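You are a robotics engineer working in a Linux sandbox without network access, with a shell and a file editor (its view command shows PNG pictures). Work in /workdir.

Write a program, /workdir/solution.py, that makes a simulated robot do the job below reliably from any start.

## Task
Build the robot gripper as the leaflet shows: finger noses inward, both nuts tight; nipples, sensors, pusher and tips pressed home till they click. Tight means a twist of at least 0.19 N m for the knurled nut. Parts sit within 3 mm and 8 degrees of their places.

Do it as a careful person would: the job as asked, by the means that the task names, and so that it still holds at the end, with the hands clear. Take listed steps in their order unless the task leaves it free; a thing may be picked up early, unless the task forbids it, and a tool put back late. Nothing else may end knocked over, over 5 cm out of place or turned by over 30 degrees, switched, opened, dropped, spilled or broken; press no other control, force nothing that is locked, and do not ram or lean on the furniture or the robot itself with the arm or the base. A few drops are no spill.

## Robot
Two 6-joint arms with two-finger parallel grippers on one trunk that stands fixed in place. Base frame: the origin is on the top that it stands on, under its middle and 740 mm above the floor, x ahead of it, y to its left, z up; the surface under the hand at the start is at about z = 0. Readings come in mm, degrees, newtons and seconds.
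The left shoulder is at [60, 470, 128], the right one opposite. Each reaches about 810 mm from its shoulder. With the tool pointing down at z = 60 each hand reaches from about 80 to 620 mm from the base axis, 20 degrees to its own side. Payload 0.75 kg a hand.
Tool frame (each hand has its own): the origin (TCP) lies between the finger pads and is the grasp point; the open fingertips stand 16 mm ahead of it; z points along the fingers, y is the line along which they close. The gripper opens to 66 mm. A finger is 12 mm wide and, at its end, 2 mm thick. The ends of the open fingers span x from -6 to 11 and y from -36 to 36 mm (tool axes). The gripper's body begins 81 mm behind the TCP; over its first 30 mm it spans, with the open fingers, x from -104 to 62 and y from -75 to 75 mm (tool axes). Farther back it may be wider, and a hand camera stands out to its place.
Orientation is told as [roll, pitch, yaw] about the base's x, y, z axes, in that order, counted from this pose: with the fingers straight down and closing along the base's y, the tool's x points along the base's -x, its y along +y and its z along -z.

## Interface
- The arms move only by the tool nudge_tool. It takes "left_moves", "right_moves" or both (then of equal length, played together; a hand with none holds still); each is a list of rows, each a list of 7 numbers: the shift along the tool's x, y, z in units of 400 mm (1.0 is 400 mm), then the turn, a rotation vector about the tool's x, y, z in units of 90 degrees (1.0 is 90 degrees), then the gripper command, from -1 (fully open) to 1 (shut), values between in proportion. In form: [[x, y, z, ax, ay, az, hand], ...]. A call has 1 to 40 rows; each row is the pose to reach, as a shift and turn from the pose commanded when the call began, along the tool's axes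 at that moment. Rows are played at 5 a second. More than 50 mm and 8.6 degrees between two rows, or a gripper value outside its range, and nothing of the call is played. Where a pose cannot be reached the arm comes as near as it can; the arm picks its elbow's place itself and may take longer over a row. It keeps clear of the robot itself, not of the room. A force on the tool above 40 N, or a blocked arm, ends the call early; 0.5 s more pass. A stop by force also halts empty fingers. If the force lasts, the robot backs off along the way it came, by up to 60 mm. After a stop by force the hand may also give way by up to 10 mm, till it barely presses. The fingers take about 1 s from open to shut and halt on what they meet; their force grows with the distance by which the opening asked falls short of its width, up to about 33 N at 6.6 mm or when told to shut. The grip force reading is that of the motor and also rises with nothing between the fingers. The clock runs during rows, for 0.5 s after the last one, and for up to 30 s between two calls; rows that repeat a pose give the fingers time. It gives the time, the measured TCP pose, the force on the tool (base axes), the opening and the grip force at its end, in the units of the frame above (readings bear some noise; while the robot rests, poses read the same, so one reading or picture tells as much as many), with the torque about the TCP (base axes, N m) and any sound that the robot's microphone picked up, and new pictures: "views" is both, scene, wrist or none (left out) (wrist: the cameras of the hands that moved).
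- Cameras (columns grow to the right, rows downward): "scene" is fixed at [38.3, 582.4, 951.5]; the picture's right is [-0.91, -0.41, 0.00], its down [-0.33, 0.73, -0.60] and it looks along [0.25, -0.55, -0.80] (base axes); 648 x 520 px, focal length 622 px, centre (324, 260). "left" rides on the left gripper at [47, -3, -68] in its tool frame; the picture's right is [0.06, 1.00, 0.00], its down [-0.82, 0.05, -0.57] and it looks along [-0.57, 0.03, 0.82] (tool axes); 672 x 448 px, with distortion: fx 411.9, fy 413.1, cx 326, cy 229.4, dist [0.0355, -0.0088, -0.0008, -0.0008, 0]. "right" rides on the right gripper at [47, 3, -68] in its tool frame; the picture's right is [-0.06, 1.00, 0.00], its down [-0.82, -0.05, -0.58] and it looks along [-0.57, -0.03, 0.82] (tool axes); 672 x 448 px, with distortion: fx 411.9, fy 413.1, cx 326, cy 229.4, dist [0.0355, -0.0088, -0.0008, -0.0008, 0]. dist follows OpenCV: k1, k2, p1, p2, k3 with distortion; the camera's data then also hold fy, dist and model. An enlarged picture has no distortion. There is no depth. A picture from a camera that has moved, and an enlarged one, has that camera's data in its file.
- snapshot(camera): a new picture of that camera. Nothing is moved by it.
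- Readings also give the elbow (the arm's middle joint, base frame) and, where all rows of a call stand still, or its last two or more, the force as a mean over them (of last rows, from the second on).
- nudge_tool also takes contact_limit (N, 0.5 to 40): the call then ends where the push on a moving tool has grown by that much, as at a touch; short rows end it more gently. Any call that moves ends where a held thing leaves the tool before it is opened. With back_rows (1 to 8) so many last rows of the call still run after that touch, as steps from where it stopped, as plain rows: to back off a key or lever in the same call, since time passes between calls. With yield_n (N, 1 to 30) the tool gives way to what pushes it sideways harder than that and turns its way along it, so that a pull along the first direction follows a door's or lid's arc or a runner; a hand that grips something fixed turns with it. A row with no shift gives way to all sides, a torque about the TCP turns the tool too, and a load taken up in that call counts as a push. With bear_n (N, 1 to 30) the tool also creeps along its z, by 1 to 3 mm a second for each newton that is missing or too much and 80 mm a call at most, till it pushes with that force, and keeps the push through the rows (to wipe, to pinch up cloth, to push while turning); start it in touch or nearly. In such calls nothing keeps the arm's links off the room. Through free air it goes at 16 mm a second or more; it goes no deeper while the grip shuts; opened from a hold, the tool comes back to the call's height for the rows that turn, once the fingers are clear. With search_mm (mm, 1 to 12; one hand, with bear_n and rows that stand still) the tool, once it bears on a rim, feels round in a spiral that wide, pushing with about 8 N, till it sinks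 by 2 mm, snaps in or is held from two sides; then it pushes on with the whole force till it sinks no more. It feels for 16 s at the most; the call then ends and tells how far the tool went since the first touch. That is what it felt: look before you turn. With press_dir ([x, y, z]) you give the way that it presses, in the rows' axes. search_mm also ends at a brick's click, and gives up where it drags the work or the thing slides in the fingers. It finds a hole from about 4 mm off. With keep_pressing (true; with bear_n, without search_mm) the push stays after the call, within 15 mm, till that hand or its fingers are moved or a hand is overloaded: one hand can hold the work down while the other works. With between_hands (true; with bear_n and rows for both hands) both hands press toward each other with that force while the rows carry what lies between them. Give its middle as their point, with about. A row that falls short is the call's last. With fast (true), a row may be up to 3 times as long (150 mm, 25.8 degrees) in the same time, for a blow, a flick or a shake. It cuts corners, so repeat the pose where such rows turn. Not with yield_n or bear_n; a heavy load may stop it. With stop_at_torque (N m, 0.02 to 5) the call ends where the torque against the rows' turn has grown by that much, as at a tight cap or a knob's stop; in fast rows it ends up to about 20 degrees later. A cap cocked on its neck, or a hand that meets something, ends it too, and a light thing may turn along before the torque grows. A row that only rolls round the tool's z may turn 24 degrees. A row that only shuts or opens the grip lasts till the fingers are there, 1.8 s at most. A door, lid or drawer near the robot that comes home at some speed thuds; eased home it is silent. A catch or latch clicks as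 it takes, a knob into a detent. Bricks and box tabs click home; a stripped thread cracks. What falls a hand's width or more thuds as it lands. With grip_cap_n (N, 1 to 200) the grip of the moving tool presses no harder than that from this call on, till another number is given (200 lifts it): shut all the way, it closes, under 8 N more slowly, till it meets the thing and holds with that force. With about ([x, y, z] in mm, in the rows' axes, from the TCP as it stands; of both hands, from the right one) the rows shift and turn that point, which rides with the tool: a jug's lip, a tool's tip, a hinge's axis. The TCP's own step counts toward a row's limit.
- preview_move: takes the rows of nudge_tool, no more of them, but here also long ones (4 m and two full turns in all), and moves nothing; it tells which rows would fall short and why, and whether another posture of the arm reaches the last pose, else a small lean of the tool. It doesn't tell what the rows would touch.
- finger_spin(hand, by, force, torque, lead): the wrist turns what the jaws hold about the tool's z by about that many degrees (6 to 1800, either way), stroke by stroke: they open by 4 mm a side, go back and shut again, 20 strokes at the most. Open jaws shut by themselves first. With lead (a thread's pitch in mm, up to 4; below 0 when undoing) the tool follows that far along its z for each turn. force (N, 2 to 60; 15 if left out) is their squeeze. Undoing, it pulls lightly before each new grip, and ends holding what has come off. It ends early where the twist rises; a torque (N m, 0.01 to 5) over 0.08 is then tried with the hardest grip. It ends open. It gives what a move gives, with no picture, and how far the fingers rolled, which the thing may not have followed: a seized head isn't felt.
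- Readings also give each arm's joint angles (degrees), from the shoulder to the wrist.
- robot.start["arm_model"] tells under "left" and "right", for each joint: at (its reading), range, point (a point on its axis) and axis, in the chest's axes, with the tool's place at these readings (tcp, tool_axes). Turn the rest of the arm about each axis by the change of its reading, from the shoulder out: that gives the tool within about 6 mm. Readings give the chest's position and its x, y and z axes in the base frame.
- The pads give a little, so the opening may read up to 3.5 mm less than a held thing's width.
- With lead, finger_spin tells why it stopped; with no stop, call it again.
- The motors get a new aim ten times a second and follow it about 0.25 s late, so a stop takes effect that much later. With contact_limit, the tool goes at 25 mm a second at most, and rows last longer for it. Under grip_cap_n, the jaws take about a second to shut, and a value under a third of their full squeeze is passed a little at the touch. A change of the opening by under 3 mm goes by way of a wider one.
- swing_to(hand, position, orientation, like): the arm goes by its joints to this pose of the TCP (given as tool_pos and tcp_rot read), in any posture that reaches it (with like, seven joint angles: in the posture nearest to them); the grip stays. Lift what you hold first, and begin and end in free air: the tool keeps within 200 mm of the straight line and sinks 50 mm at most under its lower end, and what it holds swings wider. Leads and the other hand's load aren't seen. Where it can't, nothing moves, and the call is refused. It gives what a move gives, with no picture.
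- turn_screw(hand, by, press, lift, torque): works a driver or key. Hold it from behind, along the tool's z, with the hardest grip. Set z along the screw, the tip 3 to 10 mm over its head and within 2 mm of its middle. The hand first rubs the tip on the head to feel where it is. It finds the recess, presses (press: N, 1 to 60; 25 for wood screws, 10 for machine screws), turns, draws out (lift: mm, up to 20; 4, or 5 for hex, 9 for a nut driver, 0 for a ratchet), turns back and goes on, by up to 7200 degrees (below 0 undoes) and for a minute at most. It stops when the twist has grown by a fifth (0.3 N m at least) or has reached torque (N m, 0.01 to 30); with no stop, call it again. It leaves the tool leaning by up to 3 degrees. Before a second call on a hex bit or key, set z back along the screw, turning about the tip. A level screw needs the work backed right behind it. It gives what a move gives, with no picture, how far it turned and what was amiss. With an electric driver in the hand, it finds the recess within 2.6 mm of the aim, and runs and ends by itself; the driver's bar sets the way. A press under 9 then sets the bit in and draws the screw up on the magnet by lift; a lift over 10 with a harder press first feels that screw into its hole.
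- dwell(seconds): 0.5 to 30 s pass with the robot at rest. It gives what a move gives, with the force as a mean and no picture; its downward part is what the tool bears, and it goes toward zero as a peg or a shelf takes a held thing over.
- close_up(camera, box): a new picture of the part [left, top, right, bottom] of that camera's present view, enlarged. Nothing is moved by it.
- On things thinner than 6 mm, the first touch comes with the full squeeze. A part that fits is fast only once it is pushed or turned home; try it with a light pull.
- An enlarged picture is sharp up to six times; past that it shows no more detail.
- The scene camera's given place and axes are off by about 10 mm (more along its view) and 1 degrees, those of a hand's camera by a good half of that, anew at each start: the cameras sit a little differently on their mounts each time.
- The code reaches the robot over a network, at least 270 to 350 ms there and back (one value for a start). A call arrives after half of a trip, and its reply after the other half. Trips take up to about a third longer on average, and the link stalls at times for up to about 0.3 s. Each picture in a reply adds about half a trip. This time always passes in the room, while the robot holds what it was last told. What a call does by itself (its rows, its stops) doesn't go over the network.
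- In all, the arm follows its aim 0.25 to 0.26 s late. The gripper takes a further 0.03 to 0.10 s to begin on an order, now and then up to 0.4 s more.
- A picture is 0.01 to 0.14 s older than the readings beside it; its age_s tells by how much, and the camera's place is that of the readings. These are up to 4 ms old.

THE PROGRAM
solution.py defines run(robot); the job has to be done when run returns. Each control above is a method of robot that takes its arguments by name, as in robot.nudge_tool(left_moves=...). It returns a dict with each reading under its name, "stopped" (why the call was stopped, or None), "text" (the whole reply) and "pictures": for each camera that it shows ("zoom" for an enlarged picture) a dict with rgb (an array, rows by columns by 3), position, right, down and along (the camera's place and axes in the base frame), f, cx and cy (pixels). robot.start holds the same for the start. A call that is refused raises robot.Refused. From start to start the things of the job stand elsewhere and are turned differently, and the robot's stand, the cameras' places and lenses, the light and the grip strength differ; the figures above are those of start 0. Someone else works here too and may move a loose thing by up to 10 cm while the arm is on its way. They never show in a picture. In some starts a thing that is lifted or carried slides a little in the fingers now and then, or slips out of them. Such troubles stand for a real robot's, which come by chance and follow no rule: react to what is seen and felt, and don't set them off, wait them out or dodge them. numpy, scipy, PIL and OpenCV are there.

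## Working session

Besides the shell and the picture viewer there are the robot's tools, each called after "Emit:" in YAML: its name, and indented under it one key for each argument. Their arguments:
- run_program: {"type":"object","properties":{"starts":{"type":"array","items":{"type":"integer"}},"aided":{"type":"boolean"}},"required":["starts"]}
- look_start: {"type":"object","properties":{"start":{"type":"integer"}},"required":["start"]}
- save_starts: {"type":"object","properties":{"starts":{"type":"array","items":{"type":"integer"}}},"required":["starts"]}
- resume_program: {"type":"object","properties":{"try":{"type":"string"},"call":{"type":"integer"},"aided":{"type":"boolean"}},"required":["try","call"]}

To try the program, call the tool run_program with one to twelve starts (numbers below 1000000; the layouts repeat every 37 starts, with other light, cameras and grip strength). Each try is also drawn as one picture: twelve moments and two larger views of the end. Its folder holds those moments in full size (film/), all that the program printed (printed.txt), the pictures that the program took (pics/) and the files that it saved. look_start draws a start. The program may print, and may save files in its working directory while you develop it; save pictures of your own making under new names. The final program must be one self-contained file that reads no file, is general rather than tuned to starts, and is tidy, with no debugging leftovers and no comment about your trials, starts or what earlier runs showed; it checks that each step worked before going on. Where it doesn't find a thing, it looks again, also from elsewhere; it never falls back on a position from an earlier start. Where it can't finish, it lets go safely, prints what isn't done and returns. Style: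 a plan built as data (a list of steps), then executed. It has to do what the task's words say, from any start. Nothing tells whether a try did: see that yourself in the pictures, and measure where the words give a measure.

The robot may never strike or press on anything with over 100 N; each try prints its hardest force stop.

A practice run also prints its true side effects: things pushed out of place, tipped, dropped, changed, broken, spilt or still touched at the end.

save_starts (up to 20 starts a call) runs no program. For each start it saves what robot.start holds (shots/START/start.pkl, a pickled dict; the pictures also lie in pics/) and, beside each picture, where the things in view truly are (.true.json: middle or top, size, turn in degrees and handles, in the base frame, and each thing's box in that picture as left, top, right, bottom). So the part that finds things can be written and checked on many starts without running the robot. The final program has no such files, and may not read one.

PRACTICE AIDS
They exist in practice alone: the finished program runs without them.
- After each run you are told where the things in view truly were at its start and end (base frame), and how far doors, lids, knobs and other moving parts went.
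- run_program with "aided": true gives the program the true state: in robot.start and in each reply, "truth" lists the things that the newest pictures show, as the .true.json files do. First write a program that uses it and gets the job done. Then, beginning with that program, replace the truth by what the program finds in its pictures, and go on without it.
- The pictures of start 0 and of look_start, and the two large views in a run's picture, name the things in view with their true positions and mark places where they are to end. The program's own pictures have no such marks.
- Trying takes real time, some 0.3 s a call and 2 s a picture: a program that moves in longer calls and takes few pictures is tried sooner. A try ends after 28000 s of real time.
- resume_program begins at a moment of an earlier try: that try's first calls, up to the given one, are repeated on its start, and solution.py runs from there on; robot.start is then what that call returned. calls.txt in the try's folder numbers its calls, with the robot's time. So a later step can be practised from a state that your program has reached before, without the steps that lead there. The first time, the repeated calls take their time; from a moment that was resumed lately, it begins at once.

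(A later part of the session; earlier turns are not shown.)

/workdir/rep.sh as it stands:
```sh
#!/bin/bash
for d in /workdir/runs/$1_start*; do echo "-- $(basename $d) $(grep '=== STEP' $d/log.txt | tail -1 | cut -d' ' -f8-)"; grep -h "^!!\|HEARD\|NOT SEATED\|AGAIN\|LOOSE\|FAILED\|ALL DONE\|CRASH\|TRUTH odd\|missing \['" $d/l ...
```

Emit:
run_program:
  starts: [7,8,5,10,19,11,12,13]
  aided: true

```text
start 7: the program ran to its end; ended at 1075 s after 1006 calls; force stops 0; side effects: none; picture: runs/045_start7/film.png
truly, at the start (base frame, mm): gripper flange middle [202.0, -85.0, 37.0], turned 124.0 degrees; dowel pin middle [376.0, -20.0, 15.0], turned 171.0 degrees; dowel pin middle [90.0, -359.0, 15.0], turned -82.0 degrees; orange cushion ring middle [279.0, -484.0, 5.0], turned 140.0 degrees; yellow housing middle [138.0, 212.0, 12.0], turned 152.0 degrees; piston middle [432.0, -411.0, 24.0], turned 85.0 degrees; blue guide plate middle [311.0, 157.0, 7.0], turned -100.0 degrees; jaw slide middle [121.0, -241.0, 18.0], turned 88.0 degrees; jaw slide middle [393.0, -86.0, 18.0], turned 168.0 degrees; black cover plate middle [427.0, 123.0, 5.0], turned 62.0 degrees; gripper finger middle [331.0, -71.0, 24.0], turned -100.0 degrees; gripper finger middle [371.0, -311.0, 24.0], turned 21.0 degrees; brass hose nipple middle [627.0, -319.0, 17.0], turned -88.0 degrees; brass hose nipple middle [347.0, -442.0, 17.0], turned 100.0 degrees; green sensor middle [458.0, -307.0, 18.0], turned -49.0 degrees; green sensor middle [237.0, -459.0, 18.0], turned 178.0 degrees
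truly, at the end (base frame, mm): gripper flange middle [201.0, -86.0, 37.0], turned 124.0 degrees; dowel pin middle [207.0, -133.0, 18.0], turned -127.0 degrees; dowel pin middle [90.0, -359.0, 15.0], turned -82.0 degrees; orange cushion ring middle [183.0, -99.0, 19.0], turned -152.0 degrees; yellow housing middle [138.0, 212.0, 12.0], turned 152.0 degrees; piston middle [432.0, -411.0, 24.0], turned 85.0 degrees; blue guide plate middle [311.0, 157.0, 7.0], turned -100.0 degrees; jaw slide middle [121.0, -241.0, 18.0], turned 88.0 degrees; jaw slide middle [393.0, -86.0, 18.0], turned 168.0 degrees; black cover plate middle [427.0, 123.0, 5.0], turned 62.0 degrees; gripper finger middle [331.0, -71.0, 24.0], turned -100.0 degrees; gripper finger middle [371.0, -311.0, 24.0], turned 21.0 degrees; brass hose nipple middle [216.0, -50.0, 21.0], turned 4.0 degrees; brass hose nipple middle [240.0, -85.0, 21.0], turned -176.0 degrees; green sensor middle [263.0, -120.0, 22.0], turned 46.0 degrees; green sensor middle [192.0, -16.0, 22.0], turned -122.0 degrees
mount pin: the hand does not get there
mount pin: no pin is there to be taken
mount pin: no pin is there to be taken
mount pin: no pin is there to be taken
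mount pin: no pin is there to be taken
mount pin: no pin is there to be taken
mount pin: no pin is there to be taken
mount pin: no pin is there to be taken
mount pin: no pin is there to be taken
mount pin: no pin is there to be taken
mount pin: no pin is there to be taken
mount pin: no pin is there to be taken
mount pin: no pin is there to be taken
mount pin: no pin is there to be taken

start 8: the program ran to its end; ended at 3018 s after 1590 calls; force stops 0; side effects: none; picture: runs/045_start8/film.png
truly, at the start (base frame, mm): gripper flange middle [345.0, 155.0, 37.0], turned 144.0 degrees; dowel pin middle [374.0, -187.0, 15.0], turned 45.0 degrees; orange cushion ring middle [502.0, -120.0, 5.0], turned -83.0 degrees; yellow housing middle [92.0, 211.0, 12.0], turned 104.0 degrees; piston middle [402.0, -322.0, 24.0], turned 78.0 degrees; blue guide plate middle [271.0, 384.0, 7.0], turned -168.0 degrees; jaw slide middle [202.0, 39.0, 18.0], turned -78.0 degrees; jaw slide middle [210.0, -286.0, 18.0], turned 147.0 degrees; black cover plate middle [419.0, 406.0, 5.0], turned -101.0 degrees; gripper finger middle [485.0, -242.0, 24.0], turned 178.0 degrees; gripper finger middle [185.0, -32.0, 24.0], turned 0.0 degrees; brass hose nipple middle [400.0, -143.0, 17.0], turned -125.0 degrees; brass hose nipple middle [474.0, 138.0, 17.0], turned 5.0 degrees; green sensor middle [310.0, 30.0, 18.0], turned 128.0 degrees; green sensor middle [78.0, -17.0, 18.0], turned 15.0 degrees; knurled nut middle [413.0, -26.0, 9.0], turned -19.0 degrees
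truly, at the end (base frame, mm): gripper flange middle [340.0, 163.0, 37.0], turned 143.0 degrees; yellow housing middle [328.0, 145.0, 26.0], turned 143.0 degrees; blue guide plate middle [327.0, 146.0, 45.0], turned 143.0 degrees; jaw slide middle [301.0, 166.0, 60.0], turned -36.0 degrees; black cover plate middle [327.0, 146.0, 56.0], turned 143.0 degrees; gripper finger middle [363.0, 319.0, 12.0], turned 150.0 degrees; gripper finger middle [351.0, 130.0, 86.0], turned 143.0 degrees; brass hose nipple middle [342.0, 201.0, 21.0], turned -157.0 degrees; brass hose nipple middle [376.0, 176.0, 21.0], turned -36.0 degrees; green sensor middle [410.0, 151.0, 22.0], turned 97.0 degrees; green sensor middle [309.0, 226.0, 22.0], turned 82.0 degrees; knurled nut middle [386.0, 101.0, 70.0], turned -46.0 degrees; knurled nut middle [268.0, 189.0, 70.0], turned 168.0 degrees; white pusher middle [327.0, 145.0, 72.0], turned -116.0 degrees; red finger tip middle [304.0, 168.0, 88.0], turned 4.0 degrees; red finger tip middle [345.0, 134.0, 112.0], turned -175.0 degrees
mount tip: the tip is not in its place
mount tip: no tip is there to be taken
mount tip: no tip is there to be taken
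mount tip: no tip is there to be taken
mount tip: no tip is there to be taken
mount tip: no tip is there to be taken
mount tip: no tip is there to be taken
mount tip: no tip is there to be taken
mount tip: no tip is there to be taken
mount tip: no tip is there to be taken
mount tip: no tip is there to be taken
mount tip: no tip is there to be taken
mount tip: no tip is there to be taken

start 5: the program ran to its end; ended at 1565 s after 844 calls; force stops 0; side effects: none; picture: runs/045_start5/film.png
truly, at the start (base frame, mm): gripper flange middle [195.0, 63.0, 37.0], turned 137.0 degrees; dowel pin middle [412.0, -204.0, 15.0], turned 148.0 degrees; dowel pin middle [367.0, 124.0, 15.0], turned -136.0 degrees; orange cushion ring middle [352.0, -282.0, 5.0], turned 155.0 degrees; yellow housing middle [21.0, 262.0, 12.0], turned 154.0 degrees; piston middle [400.0, -118.0, 24.0], turned -25.0 degrees; blue guide plate middle [237.0, 270.0, 7.0], turned -104.0 degrees; jaw slide middle [409.0, -266.0, 18.0], turned -61.0 degrees; jaw slide middle [300.0, -259.0, 18.0], turned -68.0 degrees; black cover plate middle [397.0, 380.0, 5.0], turned -75.0 degrees; gripper finger middle [143.0, -87.0, 24.0], turned -139.0 degrees; gripper finger middle [372.0, -10.0, 24.0], turned -58.0 degrees; brass hose nipple middle [428.0, -345.0, 17.0], turned -19.0 degrees; brass hose nipple middle [167.0, -359.0, 17.0], turned -22.0 degrees; green sensor middle [127.0, -270.0, 18.0], turned -140.0 degrees; green sensor middle [358.0, 50.0, 18.0], turned 93.0 degrees
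truly, at the end (base frame, mm): gripper flange middle [194.0, 68.0, 37.0], turned 136.0 degrees; yellow housing middle [179.0, 53.0, 26.0], turned 136.0 degrees; blue guide plate middle [179.0, 52.0, 45.0], turned -44.0 degrees; jaw slide middle [155.0, 75.0, 60.0], turned -44.0 degrees; jaw slide middle [203.0, 29.0, 60.0], turned -44.0 degrees; black cover plate middle [179.0, 52.0, 56.0], turned -44.0 degrees; gripper finger middle [199.0, 32.0, 86.0], turned 136.0 degrees; gripper finger middle [159.0, 72.0, 86.0], turned -44.0 degrees; brass hose nipple middle [201.0, 106.0, 21.0], turned -44.0 degrees; brass hose nipple middle [232.0, 76.0, 21.0], turned -165.0 degrees; green sensor middle [262.0, 47.0, 22.0], turned 58.0 degrees; knurled nut middle [126.0, 104.0, 70.0], turned 173.0 degrees; knurled nut middle [232.0, 1.0, 70.0], turned 78.0 degrees; white pusher middle [179.0, 53.0, 72.0], turned 175.0 degrees; red finger tip middle [164.0, 67.0, 112.0], turned 33.0 degrees; red finger tip middle [194.0, 37.0, 112.0], turned -7.0 degrees
mount nut: the nut is not where it was

start 10: the program ran to its end; ended at 1669 s after 954 calls; force stops 0; side effects: none; picture: runs/045_start10/film.png
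truly, at the start (base frame, mm): gripper flange middle [197.0, 44.0, 37.0], turned -12.0 degrees; dowel pin middle [343.0, -1.0, 15.0], turned -135.0 degrees; dowel pin middle [171.0, -109.0, 15.0], turned 28.0 degrees; orange cushion ring middle [425.0, -469.0, 5.0], turned -104.0 degrees; yellow housing middle [428.0, -71.0, 12.0], turned 87.0 degrees; piston middle [422.0, -341.0, 24.0], turned 30.0 degrees; blue guide plate middle [55.0, 291.0, 7.0], turned -159.0 degrees; jaw slide middle [376.0, -208.0, 18.0], turned 82.0 degrees; jaw slide middle [248.0, -355.0, 18.0], turned -116.0 degrees; black cover plate middle [277.0, 299.0, 5.0], turned -60.0 degrees; gripper finger middle [184.0, -313.0, 24.0], turned 93.0 degrees; gripper finger middle [165.0, -248.0, 24.0], turned 120.0 degrees; brass hose nipple middle [120.0, -57.0, 17.0], turned -111.0 degrees; brass hose nipple middle [364.0, -413.0, 17.0], turned 5.0 degrees; green sensor middle [76.0, -349.0, 18.0], turned -53.0 degrees; green sensor middle [526.0, -293.0, 18.0], turned 173.0 degrees
truly, at the end (base frame, mm): gripper flange middle [195.0, 49.0, 37.0], turned -15.0 degrees; yellow housing middle [200.0, 70.0, 26.0], turned 165.0 degrees; blue guide plate middle [200.0, 70.0, 45.0], turned -15.0 degrees; jaw slide middle [233.0, 62.0, 60.0], turned -15.0 degrees; black cover plate middle [201.0, 71.0, 56.0], turned -15.0 degrees; gripper finger middle [228.0, 62.0, 86.0], turned 165.0 degrees; gripper finger middle [173.0, 77.0, 86.0], turned -15.0 degrees; brass hose nipple middle [167.0, 23.0, 21.0], turned -15.0 degrees; brass hose nipple middle [208.0, 13.0, 21.0], turned 45.0 degrees; green sensor middle [248.0, 2.0, 22.0], turned -172.0 degrees; green sensor middle [126.0, 34.0,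 22.0], turned -110.0 degrees; knurled nut middle [129.0, 89.0, 70.0], turned -139.0 degrees; knurled nut middle [272.0, 52.0, 70.0], turned 81.0 degrees; white pusher middle [200.0, 70.0, 72.0], turned 18.0 degrees; red finger tip middle [180.0, 75.0, 112.0], turned -170.0 degrees; red finger tip middle [221.0, 64.0, 112.0], turned -163.0 degrees
mount piston: the piston is not where it was

start 19: the program ran to its end; ended at 1579 s after 926 calls; force stops 0; side effects: none; picture: runs/045_start19/film.png
truly, at the start (base frame, mm): gripper flange middle [248.0, 96.0, 37.0], turned -92.0 degrees; dowel pin middle [326.0, 224.0, 15.0], turned -102.0 degrees; dowel pin middle [416.0, -255.0, 15.0], turned 9.0 degrees; orange cushion ring middle [83.0, -94.0, 5.0], turned 15.0 degrees; yellow housing middle [98.0, 306.0, 12.0], turned 40.0 degrees; piston middle [93.0, -16.0, 24.0], turned -175.0 degrees; blue guide plate middle [262.0, 294.0, 7.0], turned 103.0 degrees; jaw slide middle [133.0, 97.0, 18.0], turned 3.0 degrees; jaw slide middle [345.0, -87.0, 18.0], turned -169.0 degrees; black cover plate middle [366.0, 341.0, 5.0], turned -96.0 degrees; gripper finger middle [121.0, 167.0, 24.0], turned 166.0 degrees; gripper finger middle [292.0, -55.0, 24.0], turned -79.0 degrees; brass hose nipple middle [249.0, -226.0, 17.0], turned 12.0 degrees; brass hose nipple middle [340.0, -282.0, 17.0], turned 103.0 degrees; green sensor middle [332.0, 168.0, 18.0], turned -4.0 degrees; green sensor middle [169.0, 158.0, 18.0], turned 165.0 degrees
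truly, at the end (base frame, mm): gripper flange middle [244.0, 101.0, 37.0], turned -91.0 degrees; yellow housing middle [266.0, 101.0, 26.0], turned 89.0 degrees; blue guide plate middle [266.0, 102.0, 45.0], turned 89.0 degrees; jaw slide middle [265.0, 69.0, 60.0], turned -92.0 degrees; black cover plate middle [266.0, 101.0, 56.0], turned -91.0 degrees; gripper finger middle [267.0, 130.0, 86.0], turned -90.0 degrees; gripper finger middle [265.0, 74.0, 86.0], turned 88.0 degrees; brass hose nipple middle [213.0, 123.0, 21.0], turned 89.0 degrees; brass hose nipple middle [212.0, 81.0, 21.0], turned 149.0 degrees; green sensor middle [211.0, 39.0, 22.0], turned -9.0 degrees; green sensor middle [213.0, 165.0, 22.0], turned 139.0 degrees; knurled nut middle [265.0, 27.0, 70.0], turned 92.0 degrees; knurled nut middle [268.0, 175.0, 70.0], turned -147.0 degrees; white pusher middle [266.0, 101.0, 72.0], turned 56.0 degrees; red finger tip middle [267.0, 123.0, 112.0], turned 174.0 degrees; red finger tip middle [265.0, 81.0, 112.0], turned 156.0 degrees

start 11: the program ran to its end; ended at 1718 s after 863 calls; force stops 0; side effects: gripper nipple1 on the floor; picture: runs/045_start11/film.png
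truly, at the start (base frame, mm): gripper flange middle [347.0, 121.0, 37.0], turned -90.0 degrees; dowel pin middle [455.0, -128.0, 15.0], turned -171.0 degrees; dowel pin middle [427.0, -65.0, 15.0], turned -158.0 degrees; orange cushion ring middle [304.0, -250.0, 5.0], turned -43.0 degrees; yellow housing middle [149.0, 255.0, 12.0], turned -117.0 degrees; piston middle [365.0, -195.0, 24.0], turned -180.0 degrees; blue guide plate middle [355.0, 364.0, 7.0], turned -96.0 degrees; jaw slide middle [237.0, 86.0, 18.0], turned -104.0 degrees; jaw slide middle [259.0, -370.0, 18.0], turned 91.0 degrees; black cover plate middle [452.0, 225.0, 5.0], turned -79.0 degrees; gripper finger middle [188.0, -159.0, 24.0], turned -127.0 degrees; gripper finger middle [585.0, -256.0, 24.0], turned 168.0 degrees; brass hose nipple middle [359.0, -295.0, 17.0], turned 122.0 degrees; brass hose nipple middle [104.0, -203.0, 17.0], turned 159.0 degrees; green sensor middle [271.0, 202.0, 18.0], turned 168.0 degrees; green sensor middle [431.0, 29.0, 18.0], turned -98.0 degrees
truly, at the end (base frame, mm): gripper flange middle [347.0, 121.0, 37.0], turned -90.0 degrees; dowel pin middle [455.0, -128.0, 15.0], turned -171.0 degrees; dowel pin middle [427.0, -65.0, 15.0], turned -158.0 degrees; orange cushion ring middle [304.0, -250.0, 5.0], turned -43.0 degrees; yellow housing middle [149.0, 255.0, 12.0], turned -117.0 degrees; piston middle [365.0, -195.0, 24.0], turned -180.0 degrees; blue guide plate middle [355.0, 364.0, 7.0], turned -96.0 degrees; jaw slide middle [237.0, 86.0, 18.0], turned -104.0 degrees; jaw slide middle [259.0, -370.0, 18.0], turned 91.0 degrees; black cover plate middle [452.0, 225.0, 5.0], turned -79.0 degrees; gripper finger middle [188.0, -159.0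, 24.0], turned -127.0 degrees; gripper finger middle [585.0, -256.0, 24.0], turned 168.0 degrees; brass hose nipple middle [315.0, 142.0, 21.0], turned -150.0 degrees; green sensor middle [315.0, 58.0, 22.0], turned -98.0 degrees; knurled nut middle [254.0, -268.0, 9.0], turned 15.0 degrees; knurled nut middle [570.0, -96.0, 9.0], turned 66.0 degrees
mount nipple: the nipple is not where it was
mount nipple: the nipple is not where it was
mount nipple: the nipple is not where it was
mount nipple: the nipple is not where it was
mount nipple: no nipple is there to be taken
mount nipple: no nipple is there to be taken
mount nipple: no nipple is there to be taken
mount nipple: no nipple is there to be taken
mount nipple: no nipple is there to be taken
mount nipple: no nipple is there to be taken
mount nipple: no nipple is there to be taken
mount nipple: no nipple is there to be taken
mount nipple: no nipple is there to be taken
mount nipple: no nipple is there to be taken
mount nipple: no nipple is there to be taken

start 12: the program ran to its end; ended at 1664 s after 787 calls; force stops 0; side effects: none; picture: runs/045_start12/film.png
truly, at the start (base frame, mm): gripper flange middle [324.0, 13.0, 37.0], turned -19.0 degrees; dowel pin middle [388.0, -175.0, 15.0], turned -51.0 degrees; dowel pin middle [403.0, -336.0, 15.0], turned -149.0 degrees; orange cushion ring middle [406.0, -259.0, 5.0], turned -138.0 degrees; yellow housing middle [119.0, 230.0, 12.0], turned -100.0 degrees; piston middle [487.0, -412.0, 24.0], turned 117.0 degrees; blue guide plate middle [379.0, 284.0, 7.0], turned -91.0 degrees; jaw slide middle [116.0, -246.0, 18.0], turned 96.0 degrees; jaw slide middle [133.0, -180.0, 18.0], turned 51.0 degrees; black cover plate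 middle [473.0, 282.0, 5.0], turned 107.0 degrees; gripper finger middle [322.0, -406.0, 24.0], turned 150.0 degrees; gripper finger middle [448.0, -193.0, 24.0], turned -43.0 degrees; brass hose nipple middle [506.0, -350.0, 17.0], turned 49.0 degrees; brass hose nipple middle [421.0, 135.0, 17.0], turned -6.0 degrees; green sensor middle [355.0, -181.0, 18.0], turned 88.0 degrees; green sensor middle [482.0, 88.0, 18.0], turned 48.0 degrees
truly, at the end (base frame, mm): gripper flange middle [320.0, 28.0, 37.0], turned -15.0 degrees; yellow housing middle [325.0, 50.0, 26.0], turned -15.0 degrees; piston middle [324.0, 49.0, 48.0], turned 167.0 degrees; blue guide plate middle [324.0, 49.0, 45.0], turned -15.0 degrees; jaw slide middle [292.0, 58.0, 60.0], turned 165.0 degrees; jaw slide middle [356.0, 41.0, 60.0], turned -15.0 degrees; black cover plate middle [325.0, 50.0, 56.0], turned 165.0 degrees; gripper finger middle [351.0, 42.0, 86.0], turned 165.0 degrees; gripper finger middle [297.0, 57.0, 86.0], turned -15.0 degrees; brass hose nipple middle [332.0, -8.0, 21.0], turned 45.0 degrees; brass hose nipple middle [291.0, 2.0, 21.0], turned -14.0 degrees; green sensor middle [250.0, 13.0, 22.0], turned 124.0 degrees; green sensor middle [372.0, -19.0, 22.0], turned -15.0 degrees; knurled nut middle [397.0, 30.0, 70.0], turned -68.0 degrees; knurled nut middle [254.0, 68.0, 70.0], turned -152.0 degrees; white pusher middle [324.0, 49.0, 72.0], turned 62.0 degrees
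mount slide: the part slipped out of the fingers
mount slide: the slide is not where it was
tighten nut: the flange is not where it was

start 13: the program ran to its end; ended at 3216 s after 1647 calls; force stops 0; side effects: none; picture: runs/045_start13/film.png
truly, at the start (base frame, mm): gripper flange middle [303.0, 87.0, 37.0], turned -101.0 degrees; dowel pin middle [132.0, 115.0, 15.0], turned -56.0 degrees; dowel pin middle [434.0, -178.0, 15.0], turned -89.0 degrees; orange cushion ring middle [242.0, -47.0, 5.0], turned 36.0 degrees; yellow housing middle [273.0, 342.0, 12.0], turned -94.0 degrees; piston middle [327.0, -92.0, 24.0], turned 158.0 degrees; blue guide plate middle [100.0, 231.0, 7.0], turned -76.0 degrees; jaw slide middle [412.0, 41.0, 18.0], turned 134.0 degrees; jaw slide middle [28.0, -104.0, 18.0], turned 69.0 degrees; black cover plate middle [399.0, 278.0, 5.0], turned -138.0 degrees; gripper finger middle [488.0, -212.0, 24.0], turned 85.0 degrees; gripper finger middle [359.0, -249.0, 24.0], turned -85.0 degrees; brass hose nipple middle [137.0, -127.0, 17.0], turned 143.0 degrees; brass hose nipple middle [245.0, -372.0, 17.0], turned 75.0 degrees; green sensor middle [127.0, 62.0, 18.0], turned -161.0 degrees; green sensor middle [454.0, -313.0, 18.0], turned -8.0 degrees
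truly, at the end (base frame, mm): gripper flange middle [298.0, 93.0, 37.0], turned -102.0 degrees; yellow housing middle [320.0, 87.0, 26.0], turned -102.0 degrees; blue guide plate middle [319.0, 88.0, 45.0], turned -102.0 degrees; black cover plate middle [318.0, 89.0, 56.0], turned 78.0 degrees; gripper finger middle [326.0, 116.0, 86.0], turned -102.0 degrees; gripper finger middle [312.0, 61.0, 86.0], turned 78.0 degrees; brass hose nipple middle [262.0, 79.0, 21.0], turned -162.0 degrees; brass hose nipple middle [271.0, 120.0, 21.0], turned 138.0 degrees; green sensor middle [279.0, 161.0, 22.0], turned -134.0 degrees; green sensor middle [253.0, 38.0, 22.0], turned -91.0 degrees; knurled nut middle [334.0, 161.0, 70.0], turned -28.0 degrees; knurled nut middle [304.0, 16.0, 70.0], turned 179.0 degrees; white pusher middle [319.0, 88.0, 72.0], turned -23.0 degrees; red finger tip middle [324.0, 109.0, 112.0], turned -163.0 degrees; red finger tip middle [314.0, 68.0, 112.0], turned 21.0 degrees; pin holder middle [240.0, -145.0, 8.0], turned -90.0 degrees
mount nipple: the nipple is not where it was
mount finger: the finger is not where it was
mount finger: the part slipped out of the fingers
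mount tip: the tip is not in its place
mount tip: no tip is there to be taken
mount tip: no tip is there to be taken
mount tip: no tip is there to be taken
mount tip: no tip is there to be taken
mount tip: no tip is there to be taken
mount tip: no tip is there to be taken
mount tip: no tip is there to be taken
mount tip: no tip is there to be taken
mount tip: no tip is there to be taken
mount tip: no tip is there to be taken
mount tip: no tip is there to be taken
mount tip: no tip is there to be taken
```

```bash
cd /workdir && ./rep.sh 045 130 12; grep -h TIGHT runs/045_start*/log.txt
```

```text
-- 045_start10 call 931 t 1613.1
125 TRUTH odd ring [ 425. -469. 5.] yaw -104.0 tilt 0
125 TRUTH odd nipple [ 364. -413. 17.] yaw 5.0 tilt 0
125 TRUTH odd sensor [ 526. -293. 18.] yaw 173.0 tilt 0
137 TRUTH odd sensor [ 452. -536. 18.] yaw 113.0 tilt 0
181 HEARD pop
PRESS AGAIN snappop
LOOSE -0.2324733127275067
202 HEARD pop
350 TRUTH odd piston [ 513. -332. 24.] yaw 39.0 tilt 0
!! 350 the piston is not where it was [ 417.47 -344.55 72.69] 587.8
ALL DONE []
-- 045_start11 call 805 t 1600.0
65 TRUTH odd guide [355. 364. 7.] yaw -96.0 tilt 0
144 TRUTH odd nipple [170. -2. 9.] yaw 146.0 tilt 90
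!! 144 the nipple is not where it was [136.89 -49.74 70.05] 255.2
!! 195 the nipple is not where it was [172.63 8.3 55.77] 361.7
!! 208 the nipple is not where it was [172.93 6.33 54.49] 393.8
233 HEARD thud
234 HEARD thud
234 TRUTH odd nipple [ 467. -1118. -731.] yaw -6.0 tilt 90
!! 234 the nipple is not where it was [ 486.73 -548.31 66.07] 448.7
!! 292 no nipple is there to be taken [358.12 497.44 235.15] 562.5
!! 349 no nipple is there to be taken [ 357.84 -497.07 234.77] 675.9
!! 406 no nipple is there to be taken [358.31 496.85 234.41] 793.4
-- 045_start12 call 757 t 1593.3
136 HEARD pop
PRESS AGAIN snappop
!! 327 the part slipped out of the fingers [ 135.26 -184.11 199.88] 674.7
330 TRUTH odd slide [ 102. -215. 13.] yaw -134.0 tilt 115
407 TRUTH odd slide [ 66. -177. 18.] yaw 2.0 tilt 0
!! 407 the slide is not where it was [ 70.01 -176.88 73.33] 809.6
NOT SEATED [-1.38 2.63 6.74]
545 TRUTH odd sensor [369. -37. 22.] yaw -21.0 tilt 0
!! 597 the flange is not where it was [396.79 12.49 95.58] 1235.0
600 TRUTH odd flange [321. 20. 37.] yaw -19.0 tilt 0
600 TRUTH odd pin [289. 54. 18.] yaw 126.0 tilt 0
600 TRUTH odd pin [368. 27. 18.] yaw -50.0 tilt 0
-- 045_start13 call 1647 t 3215.4
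NOT SEATED [0.28 0.28 7.58]
NOT SEATED [ 0.32 -1.7 10.15]
133 TRUTH odd nipple [153. -59. 9.] yaw 179.0 tilt 90
!! 133 the nipple is not where it was [158.12 19.31 67.47] 265.3
136 TRUTH odd nipple [153. -79. 9.] yaw 179.0 tilt 90
211 TRUTH odd nipple [ 505. -546. 17.] yaw 136.0 tilt 0
NOT SEATED [-0.1 -0.47 0.59]
232 TRUTH odd flange [303. 86. 37.] yaw -101.0 tilt 0
232 TRUTH odd sensor [260. 30. 22.] yaw -89.0 tilt 0
NOT SEATED [-0.85 -1.72 2.05]
483 TRUTH odd piston [325. 81. 48.] yaw -171.0 tilt 0
483 TRUTH odd slide [318. 49. 60.] yaw 79.0 tilt 0
-- 045_start19 call 902 t 1524.0
NOT SEATED [-0.73 3.61 8.81]
ALL DONE []
-- 045_start5 call 820 t 1509.5
65 TRUTH odd flange [195. 63. 37.] yaw 137.0 tilt 0
65 TRUTH odd pin [ 412. -204. 15.] yaw 148.0 tilt 0
65 TRUTH odd pin [367. 124. 15.] yaw -136.0 tilt 0
65 TRUTH odd ring [ 352. -282. 5.] yaw 155.0 tilt 0
65 TRUTH odd housing [ 21. 262. 12.] yaw 154.0 tilt 0
65 TRUTH odd piston [ 400. -118. 24.] yaw -25.0 tilt 0
65 TRUTH odd guide [237. 270. 7.] yaw -104.0 tilt 0
65 TRUTH odd slide [ 409. -266. 18.] yaw -61.0 tilt 0
65 TRUTH odd slide [ 300. -259. 18.] yaw -68.0 tilt 0
65 TRUTH odd cover [397. 380. 5.] yaw -75.0 tilt 0
65 TRUTH odd finger [143. -87. 24.] yaw -139.0 tilt 0
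65 TRUTH odd finger [372. -10. 24.] yaw -58.0 tilt 0
-- 045_start7 call 946 t 996.6
!! 238 the hand does not get there [ 93.81 -354.18 95.67] 417.5
!! 298 no pin is there to be taken [ 212.33 -143.48 234.67] 437.8
!! 357 no pin is there to be taken [ 187.14 -198.9 234.9 ] 482.8
!! 416 no pin is there to be taken [257.65 -43.23 233.68] 528.5
!! 476 no pin is there to be taken [259.5 43.63 234.36] 582.6
!! 536 no pin is there to be taken [299.68 125.5 234.47] 638.9
!! 594 no pin is there to be taken [404.27 229.7 233.59] 691.4
!! 652 no pin is there to be taken [299.47 125.49 234.15] 742.8
!! 710 no pin is there to be taken [404.05 229.9 234.15] 793.1
!! 768 no pin is there to be taken [298.97 124.69 233.93] 844.6
!! 826 no pin is there to be taken [258.81 43.43 233.88] 898.1
!! 887 no pin is there to be taken [299.76 125.88 233.89] 949.6
-- 045_start8 call 1532 t 2905.2
65 TRUTH odd flange [345. 155. 37.] yaw 144.0 tilt 0
65 TRUTH odd ring [ 502. -120. 5.] yaw -83.0 tilt 0
65 TRUTH odd guide [271. 384. 7.] yaw -168.0 tilt 0
65 TRUTH odd cover [419. 406. 5.] yaw -101.0 tilt 0
65 TRUTH odd nipple [474. 138. 17.] yaw 5.0 tilt 0
81 TRUTH odd sensor [415. 144. 22.] yaw 98.0 tilt 0
140 TRUTH odd sensor [312. 217. 22.] yaw 83.0 tilt 0
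159 TRUTH odd nipple [381. 168. 21.] yaw -35.0 tilt 0
194 TRUTH odd nipple [347. 193. 21.] yaw -156.0 tilt 0
230 TRUTH odd ring [332. 136. 19.] yaw -68.0 tilt 0
268 TRUTH odd pin [366. 112. 18.] yaw 109.0 tilt 0
304 TRUTH odd pin [298. 161. 18.] yaw -170.0 tilt 0
TIGHT [0.28 0.3 0.32 0.32] 0.14 4 29.8
TIGHT [0.28 0.3 0.33 0.35] 0.14 4 30.0
TIGHT [0.29 0.36 0.39 0.4 ] 0.13 3 32.8
TIGHT [0.27 0.32 0.33 0.34] 0.13 1 33.6
TIGHT [0.29 0.34 0.36 0.39] 0.12 2 33.1
TIGHT [0.27 0.29 0.32 0.33] 0.12 3 33.0
TIGHT [0.26 0.29 0.34 0.36] 0.12 2 32.7
TIGHT [0.23 0.3 0.31 0.34] 0.1 3 32.9
TIGHT [0.25 0.27 0.28 0.28] 0.13 4 29.5
TIGHT [0.28 0.28 0.3 0.31] 0.12 4 28.9
TIGHT [0.26 0.3 0.31 0.35] 0.13 1 32.7
TIGHT [0.28 0.29 0.31 0.39] 0.15 2 32.1
```

```bash
cd /workdir && sed -i 's/\\|TRUTH odd//' rep.sh && ./rep.sh 045 130 9 | grep -v "no .* is there"; grep -n "STEP 20" runs/045_start13/log.txt | head -1; awk '/STEP 20/{f=1} f' runs/045_start13/log.txt | grep -v "looked round" | cut -c1-170 | head -70
```

```text
-- 045_start10 call 931 t 1613.1
181 HEARD pop
PRESS AGAIN snappop
LOOSE -0.2324733127275067
202 HEARD pop
!! 350 the piston is not where it was [ 417.47 -344.55 72.69] 587.8
ALL DONE []
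-- 045_start11 call 805 t 1600.0
!! 144 the nipple is not where it was [136.89 -49.74 70.05] 255.2
!! 195 the nipple is not where it was [172.63 8.3 55.77] 361.7
!! 208 the nipple is not where it was [172.93 6.33 54.49] 393.8
233 HEARD thud
234 HEARD thud
!! 234 the nipple is not where it was [ 486.73 -548.31 66.07] 448.7
-- 045_start12 call 757 t 1593.3
136 HEARD pop
PRESS AGAIN snappop
!! 327 the part slipped out of the fingers [ 135.26 -184.11 199.88] 674.7
!! 407 the slide is not where it was [ 70.01 -176.88 73.33] 809.6
NOT SEATED [-1.38 2.63 6.74]
!! 597 the flange is not where it was [396.79 12.49 95.58] 1235.0
NOT SEATED [2.75 0.27 8.15]
NOT SEATED [3.21 0.83 8.56]
ALL DONE []
-- 045_start13 call 1647 t 3215.4
NOT SEATED [0.28 0.28 7.58]
NOT SEATED [ 0.32 -1.7 10.15]
!! 133 the nipple is not where it was [158.12 19.31 67.47] 265.3
NOT SEATED [-0.1 -0.47 0.59]
NOT SEATED [-0.85 -1.72 2.05]
!! 797 the finger is not where it was [156.2 -21.15 76.25] 1493.9
!! 816 the part slipped out of the fingers [154.59 -26.13 197.17] 1549.2
!! 955 the tip is not in its place [316.02 70.88 165.29] 1844.6
-- 045_start19 call 902 t 1524.0
NOT SEATED [-0.73 3.61 8.81]
ALL DONE []
-- 045_start5 call 820 t 1509.5
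114 HEARD pop
PRESS AGAIN snappop
LOOSE -0.12986793113864792
135 HEARD pop
NOT SEATED [-0.31 1.23 8.37]
NOT SEATED [-0.35 2.15 8.1 ]
!! 457 the nut is not where it was [ 85.99 -150.84 62.31] 849.3
ALL DONE []
-- 045_start7 call 946 t 996.6
!! 238 the hand does not get there [ 93.81 -354.18 95.67] 417.5
-- 045_start8 call 1532 t 2905.2
NOT SEATED [1.66 0.66 7.56]
NOT SEATED [ 0.94 -1.12 5.79]
!! 902 the tip is not in its place [310.75 162.4 139.41] 1670.9
698:=== STEP 20 mount tip try 1 call 899 t 1726.8
=== STEP 20 mount tip try 1 call 899 t 1726.8
## 899 tip 0 [462. -39.] right [144. 36.] cost 6.7 lean 12 joints [47. 46. 58. -0. 64. 2.] [ 80. 31. 86. 3. 51. -12.]
902 seen tip 0.84 0.83 149 [ 1.83 -0.8 0.38 -0.07 -0.06 -0.09]
904 r at part miss [-0.1 -1.1 -0.2] [-0. 0.1 0.1] F [-1.1, 0.0, 2.5] open 30.5
905 r shut miss [-0. 0. -0.4] [0.3 0.2 0. ] F [1.3, 2.3, 4.8] open 14.9
906 held 0.92 118 [-0.11 -0.14 1.33 0.01 -0.08 -0. ]
909 held 0.94 117 [-0.09 -0.09 0.14 0.05 -0.02 -0. ]
911 r on table miss [ 0.1 -0.3 -1.5] [-0.1 -0.2 0.1] F [1.5, 4.2, 7.2] open 14.9
913 r open pos [144.5 37. 20.6] F [-0.4, 2.5, -0.9] open 31.9
914 seen tip 0.72 0.64 149 [ 1.35 0.65 -0.12 0.02 -0.06 7.06]
=== STEP 20 mount tip try 2 call 914 t 1758.8
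## 914 tip 0 [144. 37.] left direct cost 2.0 lean 0 joints [-79. 26. 94. 0. 60. 4.] [-53. 19. 84. 0. 77. 3.]
918 seen tip 0.83 0.78 105 [-0.13 1.04 -0.1 -0.01 0.01 0.05]
920 l at part miss [-0.1 -0. -0.3] [ 0.3 0.1 -0.1] F [0.0, 0.8, 1.8] open 30.0
921 l shut miss [-0.4 0.2 -1. ] [ 0.4 0.1 -0.2] F [0.5, 2.5, 3.6] open 14.6
922 held 0.9 71 [ 0.09 -0. 0.31 -0.03 -0.13 0. ]
925 held 0.82 71 [-0.11 0.13 -0.91 -1.14 1.81 0.01] SLID 0.93 73 [-0.47 -0.48 -2.43 -1.22 1.22 0. ]
925 stack 0.61 0.57 1205 [ 1.93 -1.12 -0.83 -0.06 0.03 0.15]
925 base 0.63 224 [ 0.06 -0.02 -0.11 -0.29 0.28 -0.41]
926 held 0.97 72 [ 0.04 0.09 0.17 0.1 0.1 -0. ]
926 stack 0.66 0.65 1049 [-0.38 0.46 -1.36 0.01 0.05 0.11]
926 base 0.73 275 [ 1.61 2.55 -0.02 0.62 -1.84 -0.48]
927 l level 7 miss [-1.5 0.2 -1. ] [ 0.6 0. -0.3] F [-0.3, -0.5, 3.5] open 14.6
928 l level 3 miss [-0.7 -0.7 -0.8] [ 0.2 -0.2 -0.4] F [1.3, -1.4, 2.9] open 14.6
929 l level -4 miss [-0.5 -3.1 4.2] [-0.3 -1. -0.1] F [3.1, -6.1, 9.9] open 14.6
930 l rubbed miss [-0.6 1.1 -3.5] [0.4 0.1 0.2] F [-2.6, 3.5, 1.5] open 14.6
931 l down miss [ 0.3 -0.5 2. ] [-0.2 -0.1 0.2] F [1.0, -2.8, 7.3] open 14.6
932 l pressed 8 miss [-0.8 -0.1 -0. ] [0.1 0. 0.1] F [-3.0, 2.3, 9.7] open 14.6 snap
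932 held 0.93 73 [ 0.19 0.18 0.1 0.75 -0.85 -0. ]
SEATED 0 [-0.92 0.09 0.06]
934 l open pos [328.2 109. 126. ] F [0.3, -1.6, -0.1] open 31.6
935 stack 0.6 0.58 1141 [ 0.1 0.23 -0.79 -0.11 -0.06 -0.48]
935 seated tip 0.93 105 [ 0.61 -0.25 0.7 0.03 0.02 -0.02]
=== STEP 21 mount tip try 1 call 935 t 1802.7
## 935 tip 0 [ 387. -318.] right direct cost 5.7 lean 20 joints [ 14. 14. 117. 25. 54. -109.] [65. 37. 56. -1. 67. 2.]
939 seen tip 0.86 0.82 130 [-2.48 -0.1 -0.06 0.03 -0.04 -0.01]
941 r at part miss [ 0.3 -1.1 0.2] [ 0.3 0.2 -0.4] F [1.6, 0.0, 4.0] open 29.7
942 r shut miss [-1.4 -0.2 -0.4] [0.7 0.6 0.3] F [-1.4, 0.0, 2.0] open 14.9
943 held 0.97 126 [ 0.21 -0.66 0.86 -0.23 -0.34 0. ]
946 held 0.96 127 [ 0.14 -0.5 -0.08 -0.07 -0.03 0. ]
946 stack 0.66 0.61 452 [-1.66 1.33 0.06 -0.07 0.03 0.67]
946 base 0.0 5 [0. 0. 0. 0. 0. 0.]
947 TRUTH odd piston [319. 88. 48.] yaw -172.0 tilt 0
947 TRUTH odd guide [319. 88. 45.] yaw -102.0 tilt 0
947 TRUTH odd cover [318. 89. 56.] yaw 78.0 tilt 0
947 TRUTH odd finger [313. 60. 86.] yaw 77.0 tilt 0
947 held 0.92 127 [-0.05 -0.14 0.12 -0.07 0.21 -0. ]
947 stack 0.72 0.66 480 [ 0.54 -0.42 0.31 0.01 0.14 -0.36]
947 base 0.76 144 [ 0.25 -0.28 -0.13 -1.7 -0.59 -2.23]
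948 r level 7 miss [-0.4 -1.2 -3.1] [-1.2 0.2 0.2] F [2.8, 3.7, 3.6] open 14.9
949 r level 3 miss [-1.3 0.2 0.1] [-0.9 0.3 0.2] F [0.5, 0.1, 1.9] open 14.9
950 r level -4 miss [0.1 1.5 0.7] [-0.5 -0.3 -0.2] F [4.7, 10.1, 7.0] open 14.9
951 r down miss [0.1 2.5 2.6] [ 0. -0.6 -0.2] F [3.4, 9.7, 9.6] open 14.9
952 r rubbed miss [-0.7 1.1 -0.6] [-0.3 -1. 0.1] F [1.9, 4.2, 8.2] open 14.9 snap
SEATED 0 [-0.68 1.06 -0.59]
954 r open pos [316.5 72.6 124.2] F [4.1, 9.5, 1.2] open 31.9
955 stack 0.62 0.56 806 [-0.05 0.01 0.31 -0.16 -0.09 0.14]
955 seated tip 0.28 136 [-0.06 -0.04 2.79 0.02 -0.03 -0.01]
!! 955 the tip is not in its place [316.02 70.88 165.29] 1844.6
=== STEP 21 mount tip try 2 call 955 t 1844.6
!! 1020 no tip is there to be taken [ 418.35 -438.66 233.12] 1970.4
=== STEP 21 mount tip try 3 call 1020 t 1970.4
!! 1077 no tip is there to be taken [357.29 496.16 234.52] 2082.6
=== STEP 21 mount tip try 4 call 1077 t 2082.6
!! 1134 no tip is there to be taken [ 357.44 -497.59 236.14] 2195.2
=== STEP 21 mount tip try 5 call 1134 t 2195.2
!! 1191 no tip is there to be taken [358.09 496.16 234.62] 2310.8
=== STEP 21 mount tip try 6 call 1191 t 2310.8
!! 1248 no tip is there to be taken [ 358.13 -496.91 235.86] 2422.4
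=== STEP 21 mount tip try 7 call 1248 t 2422.4
```

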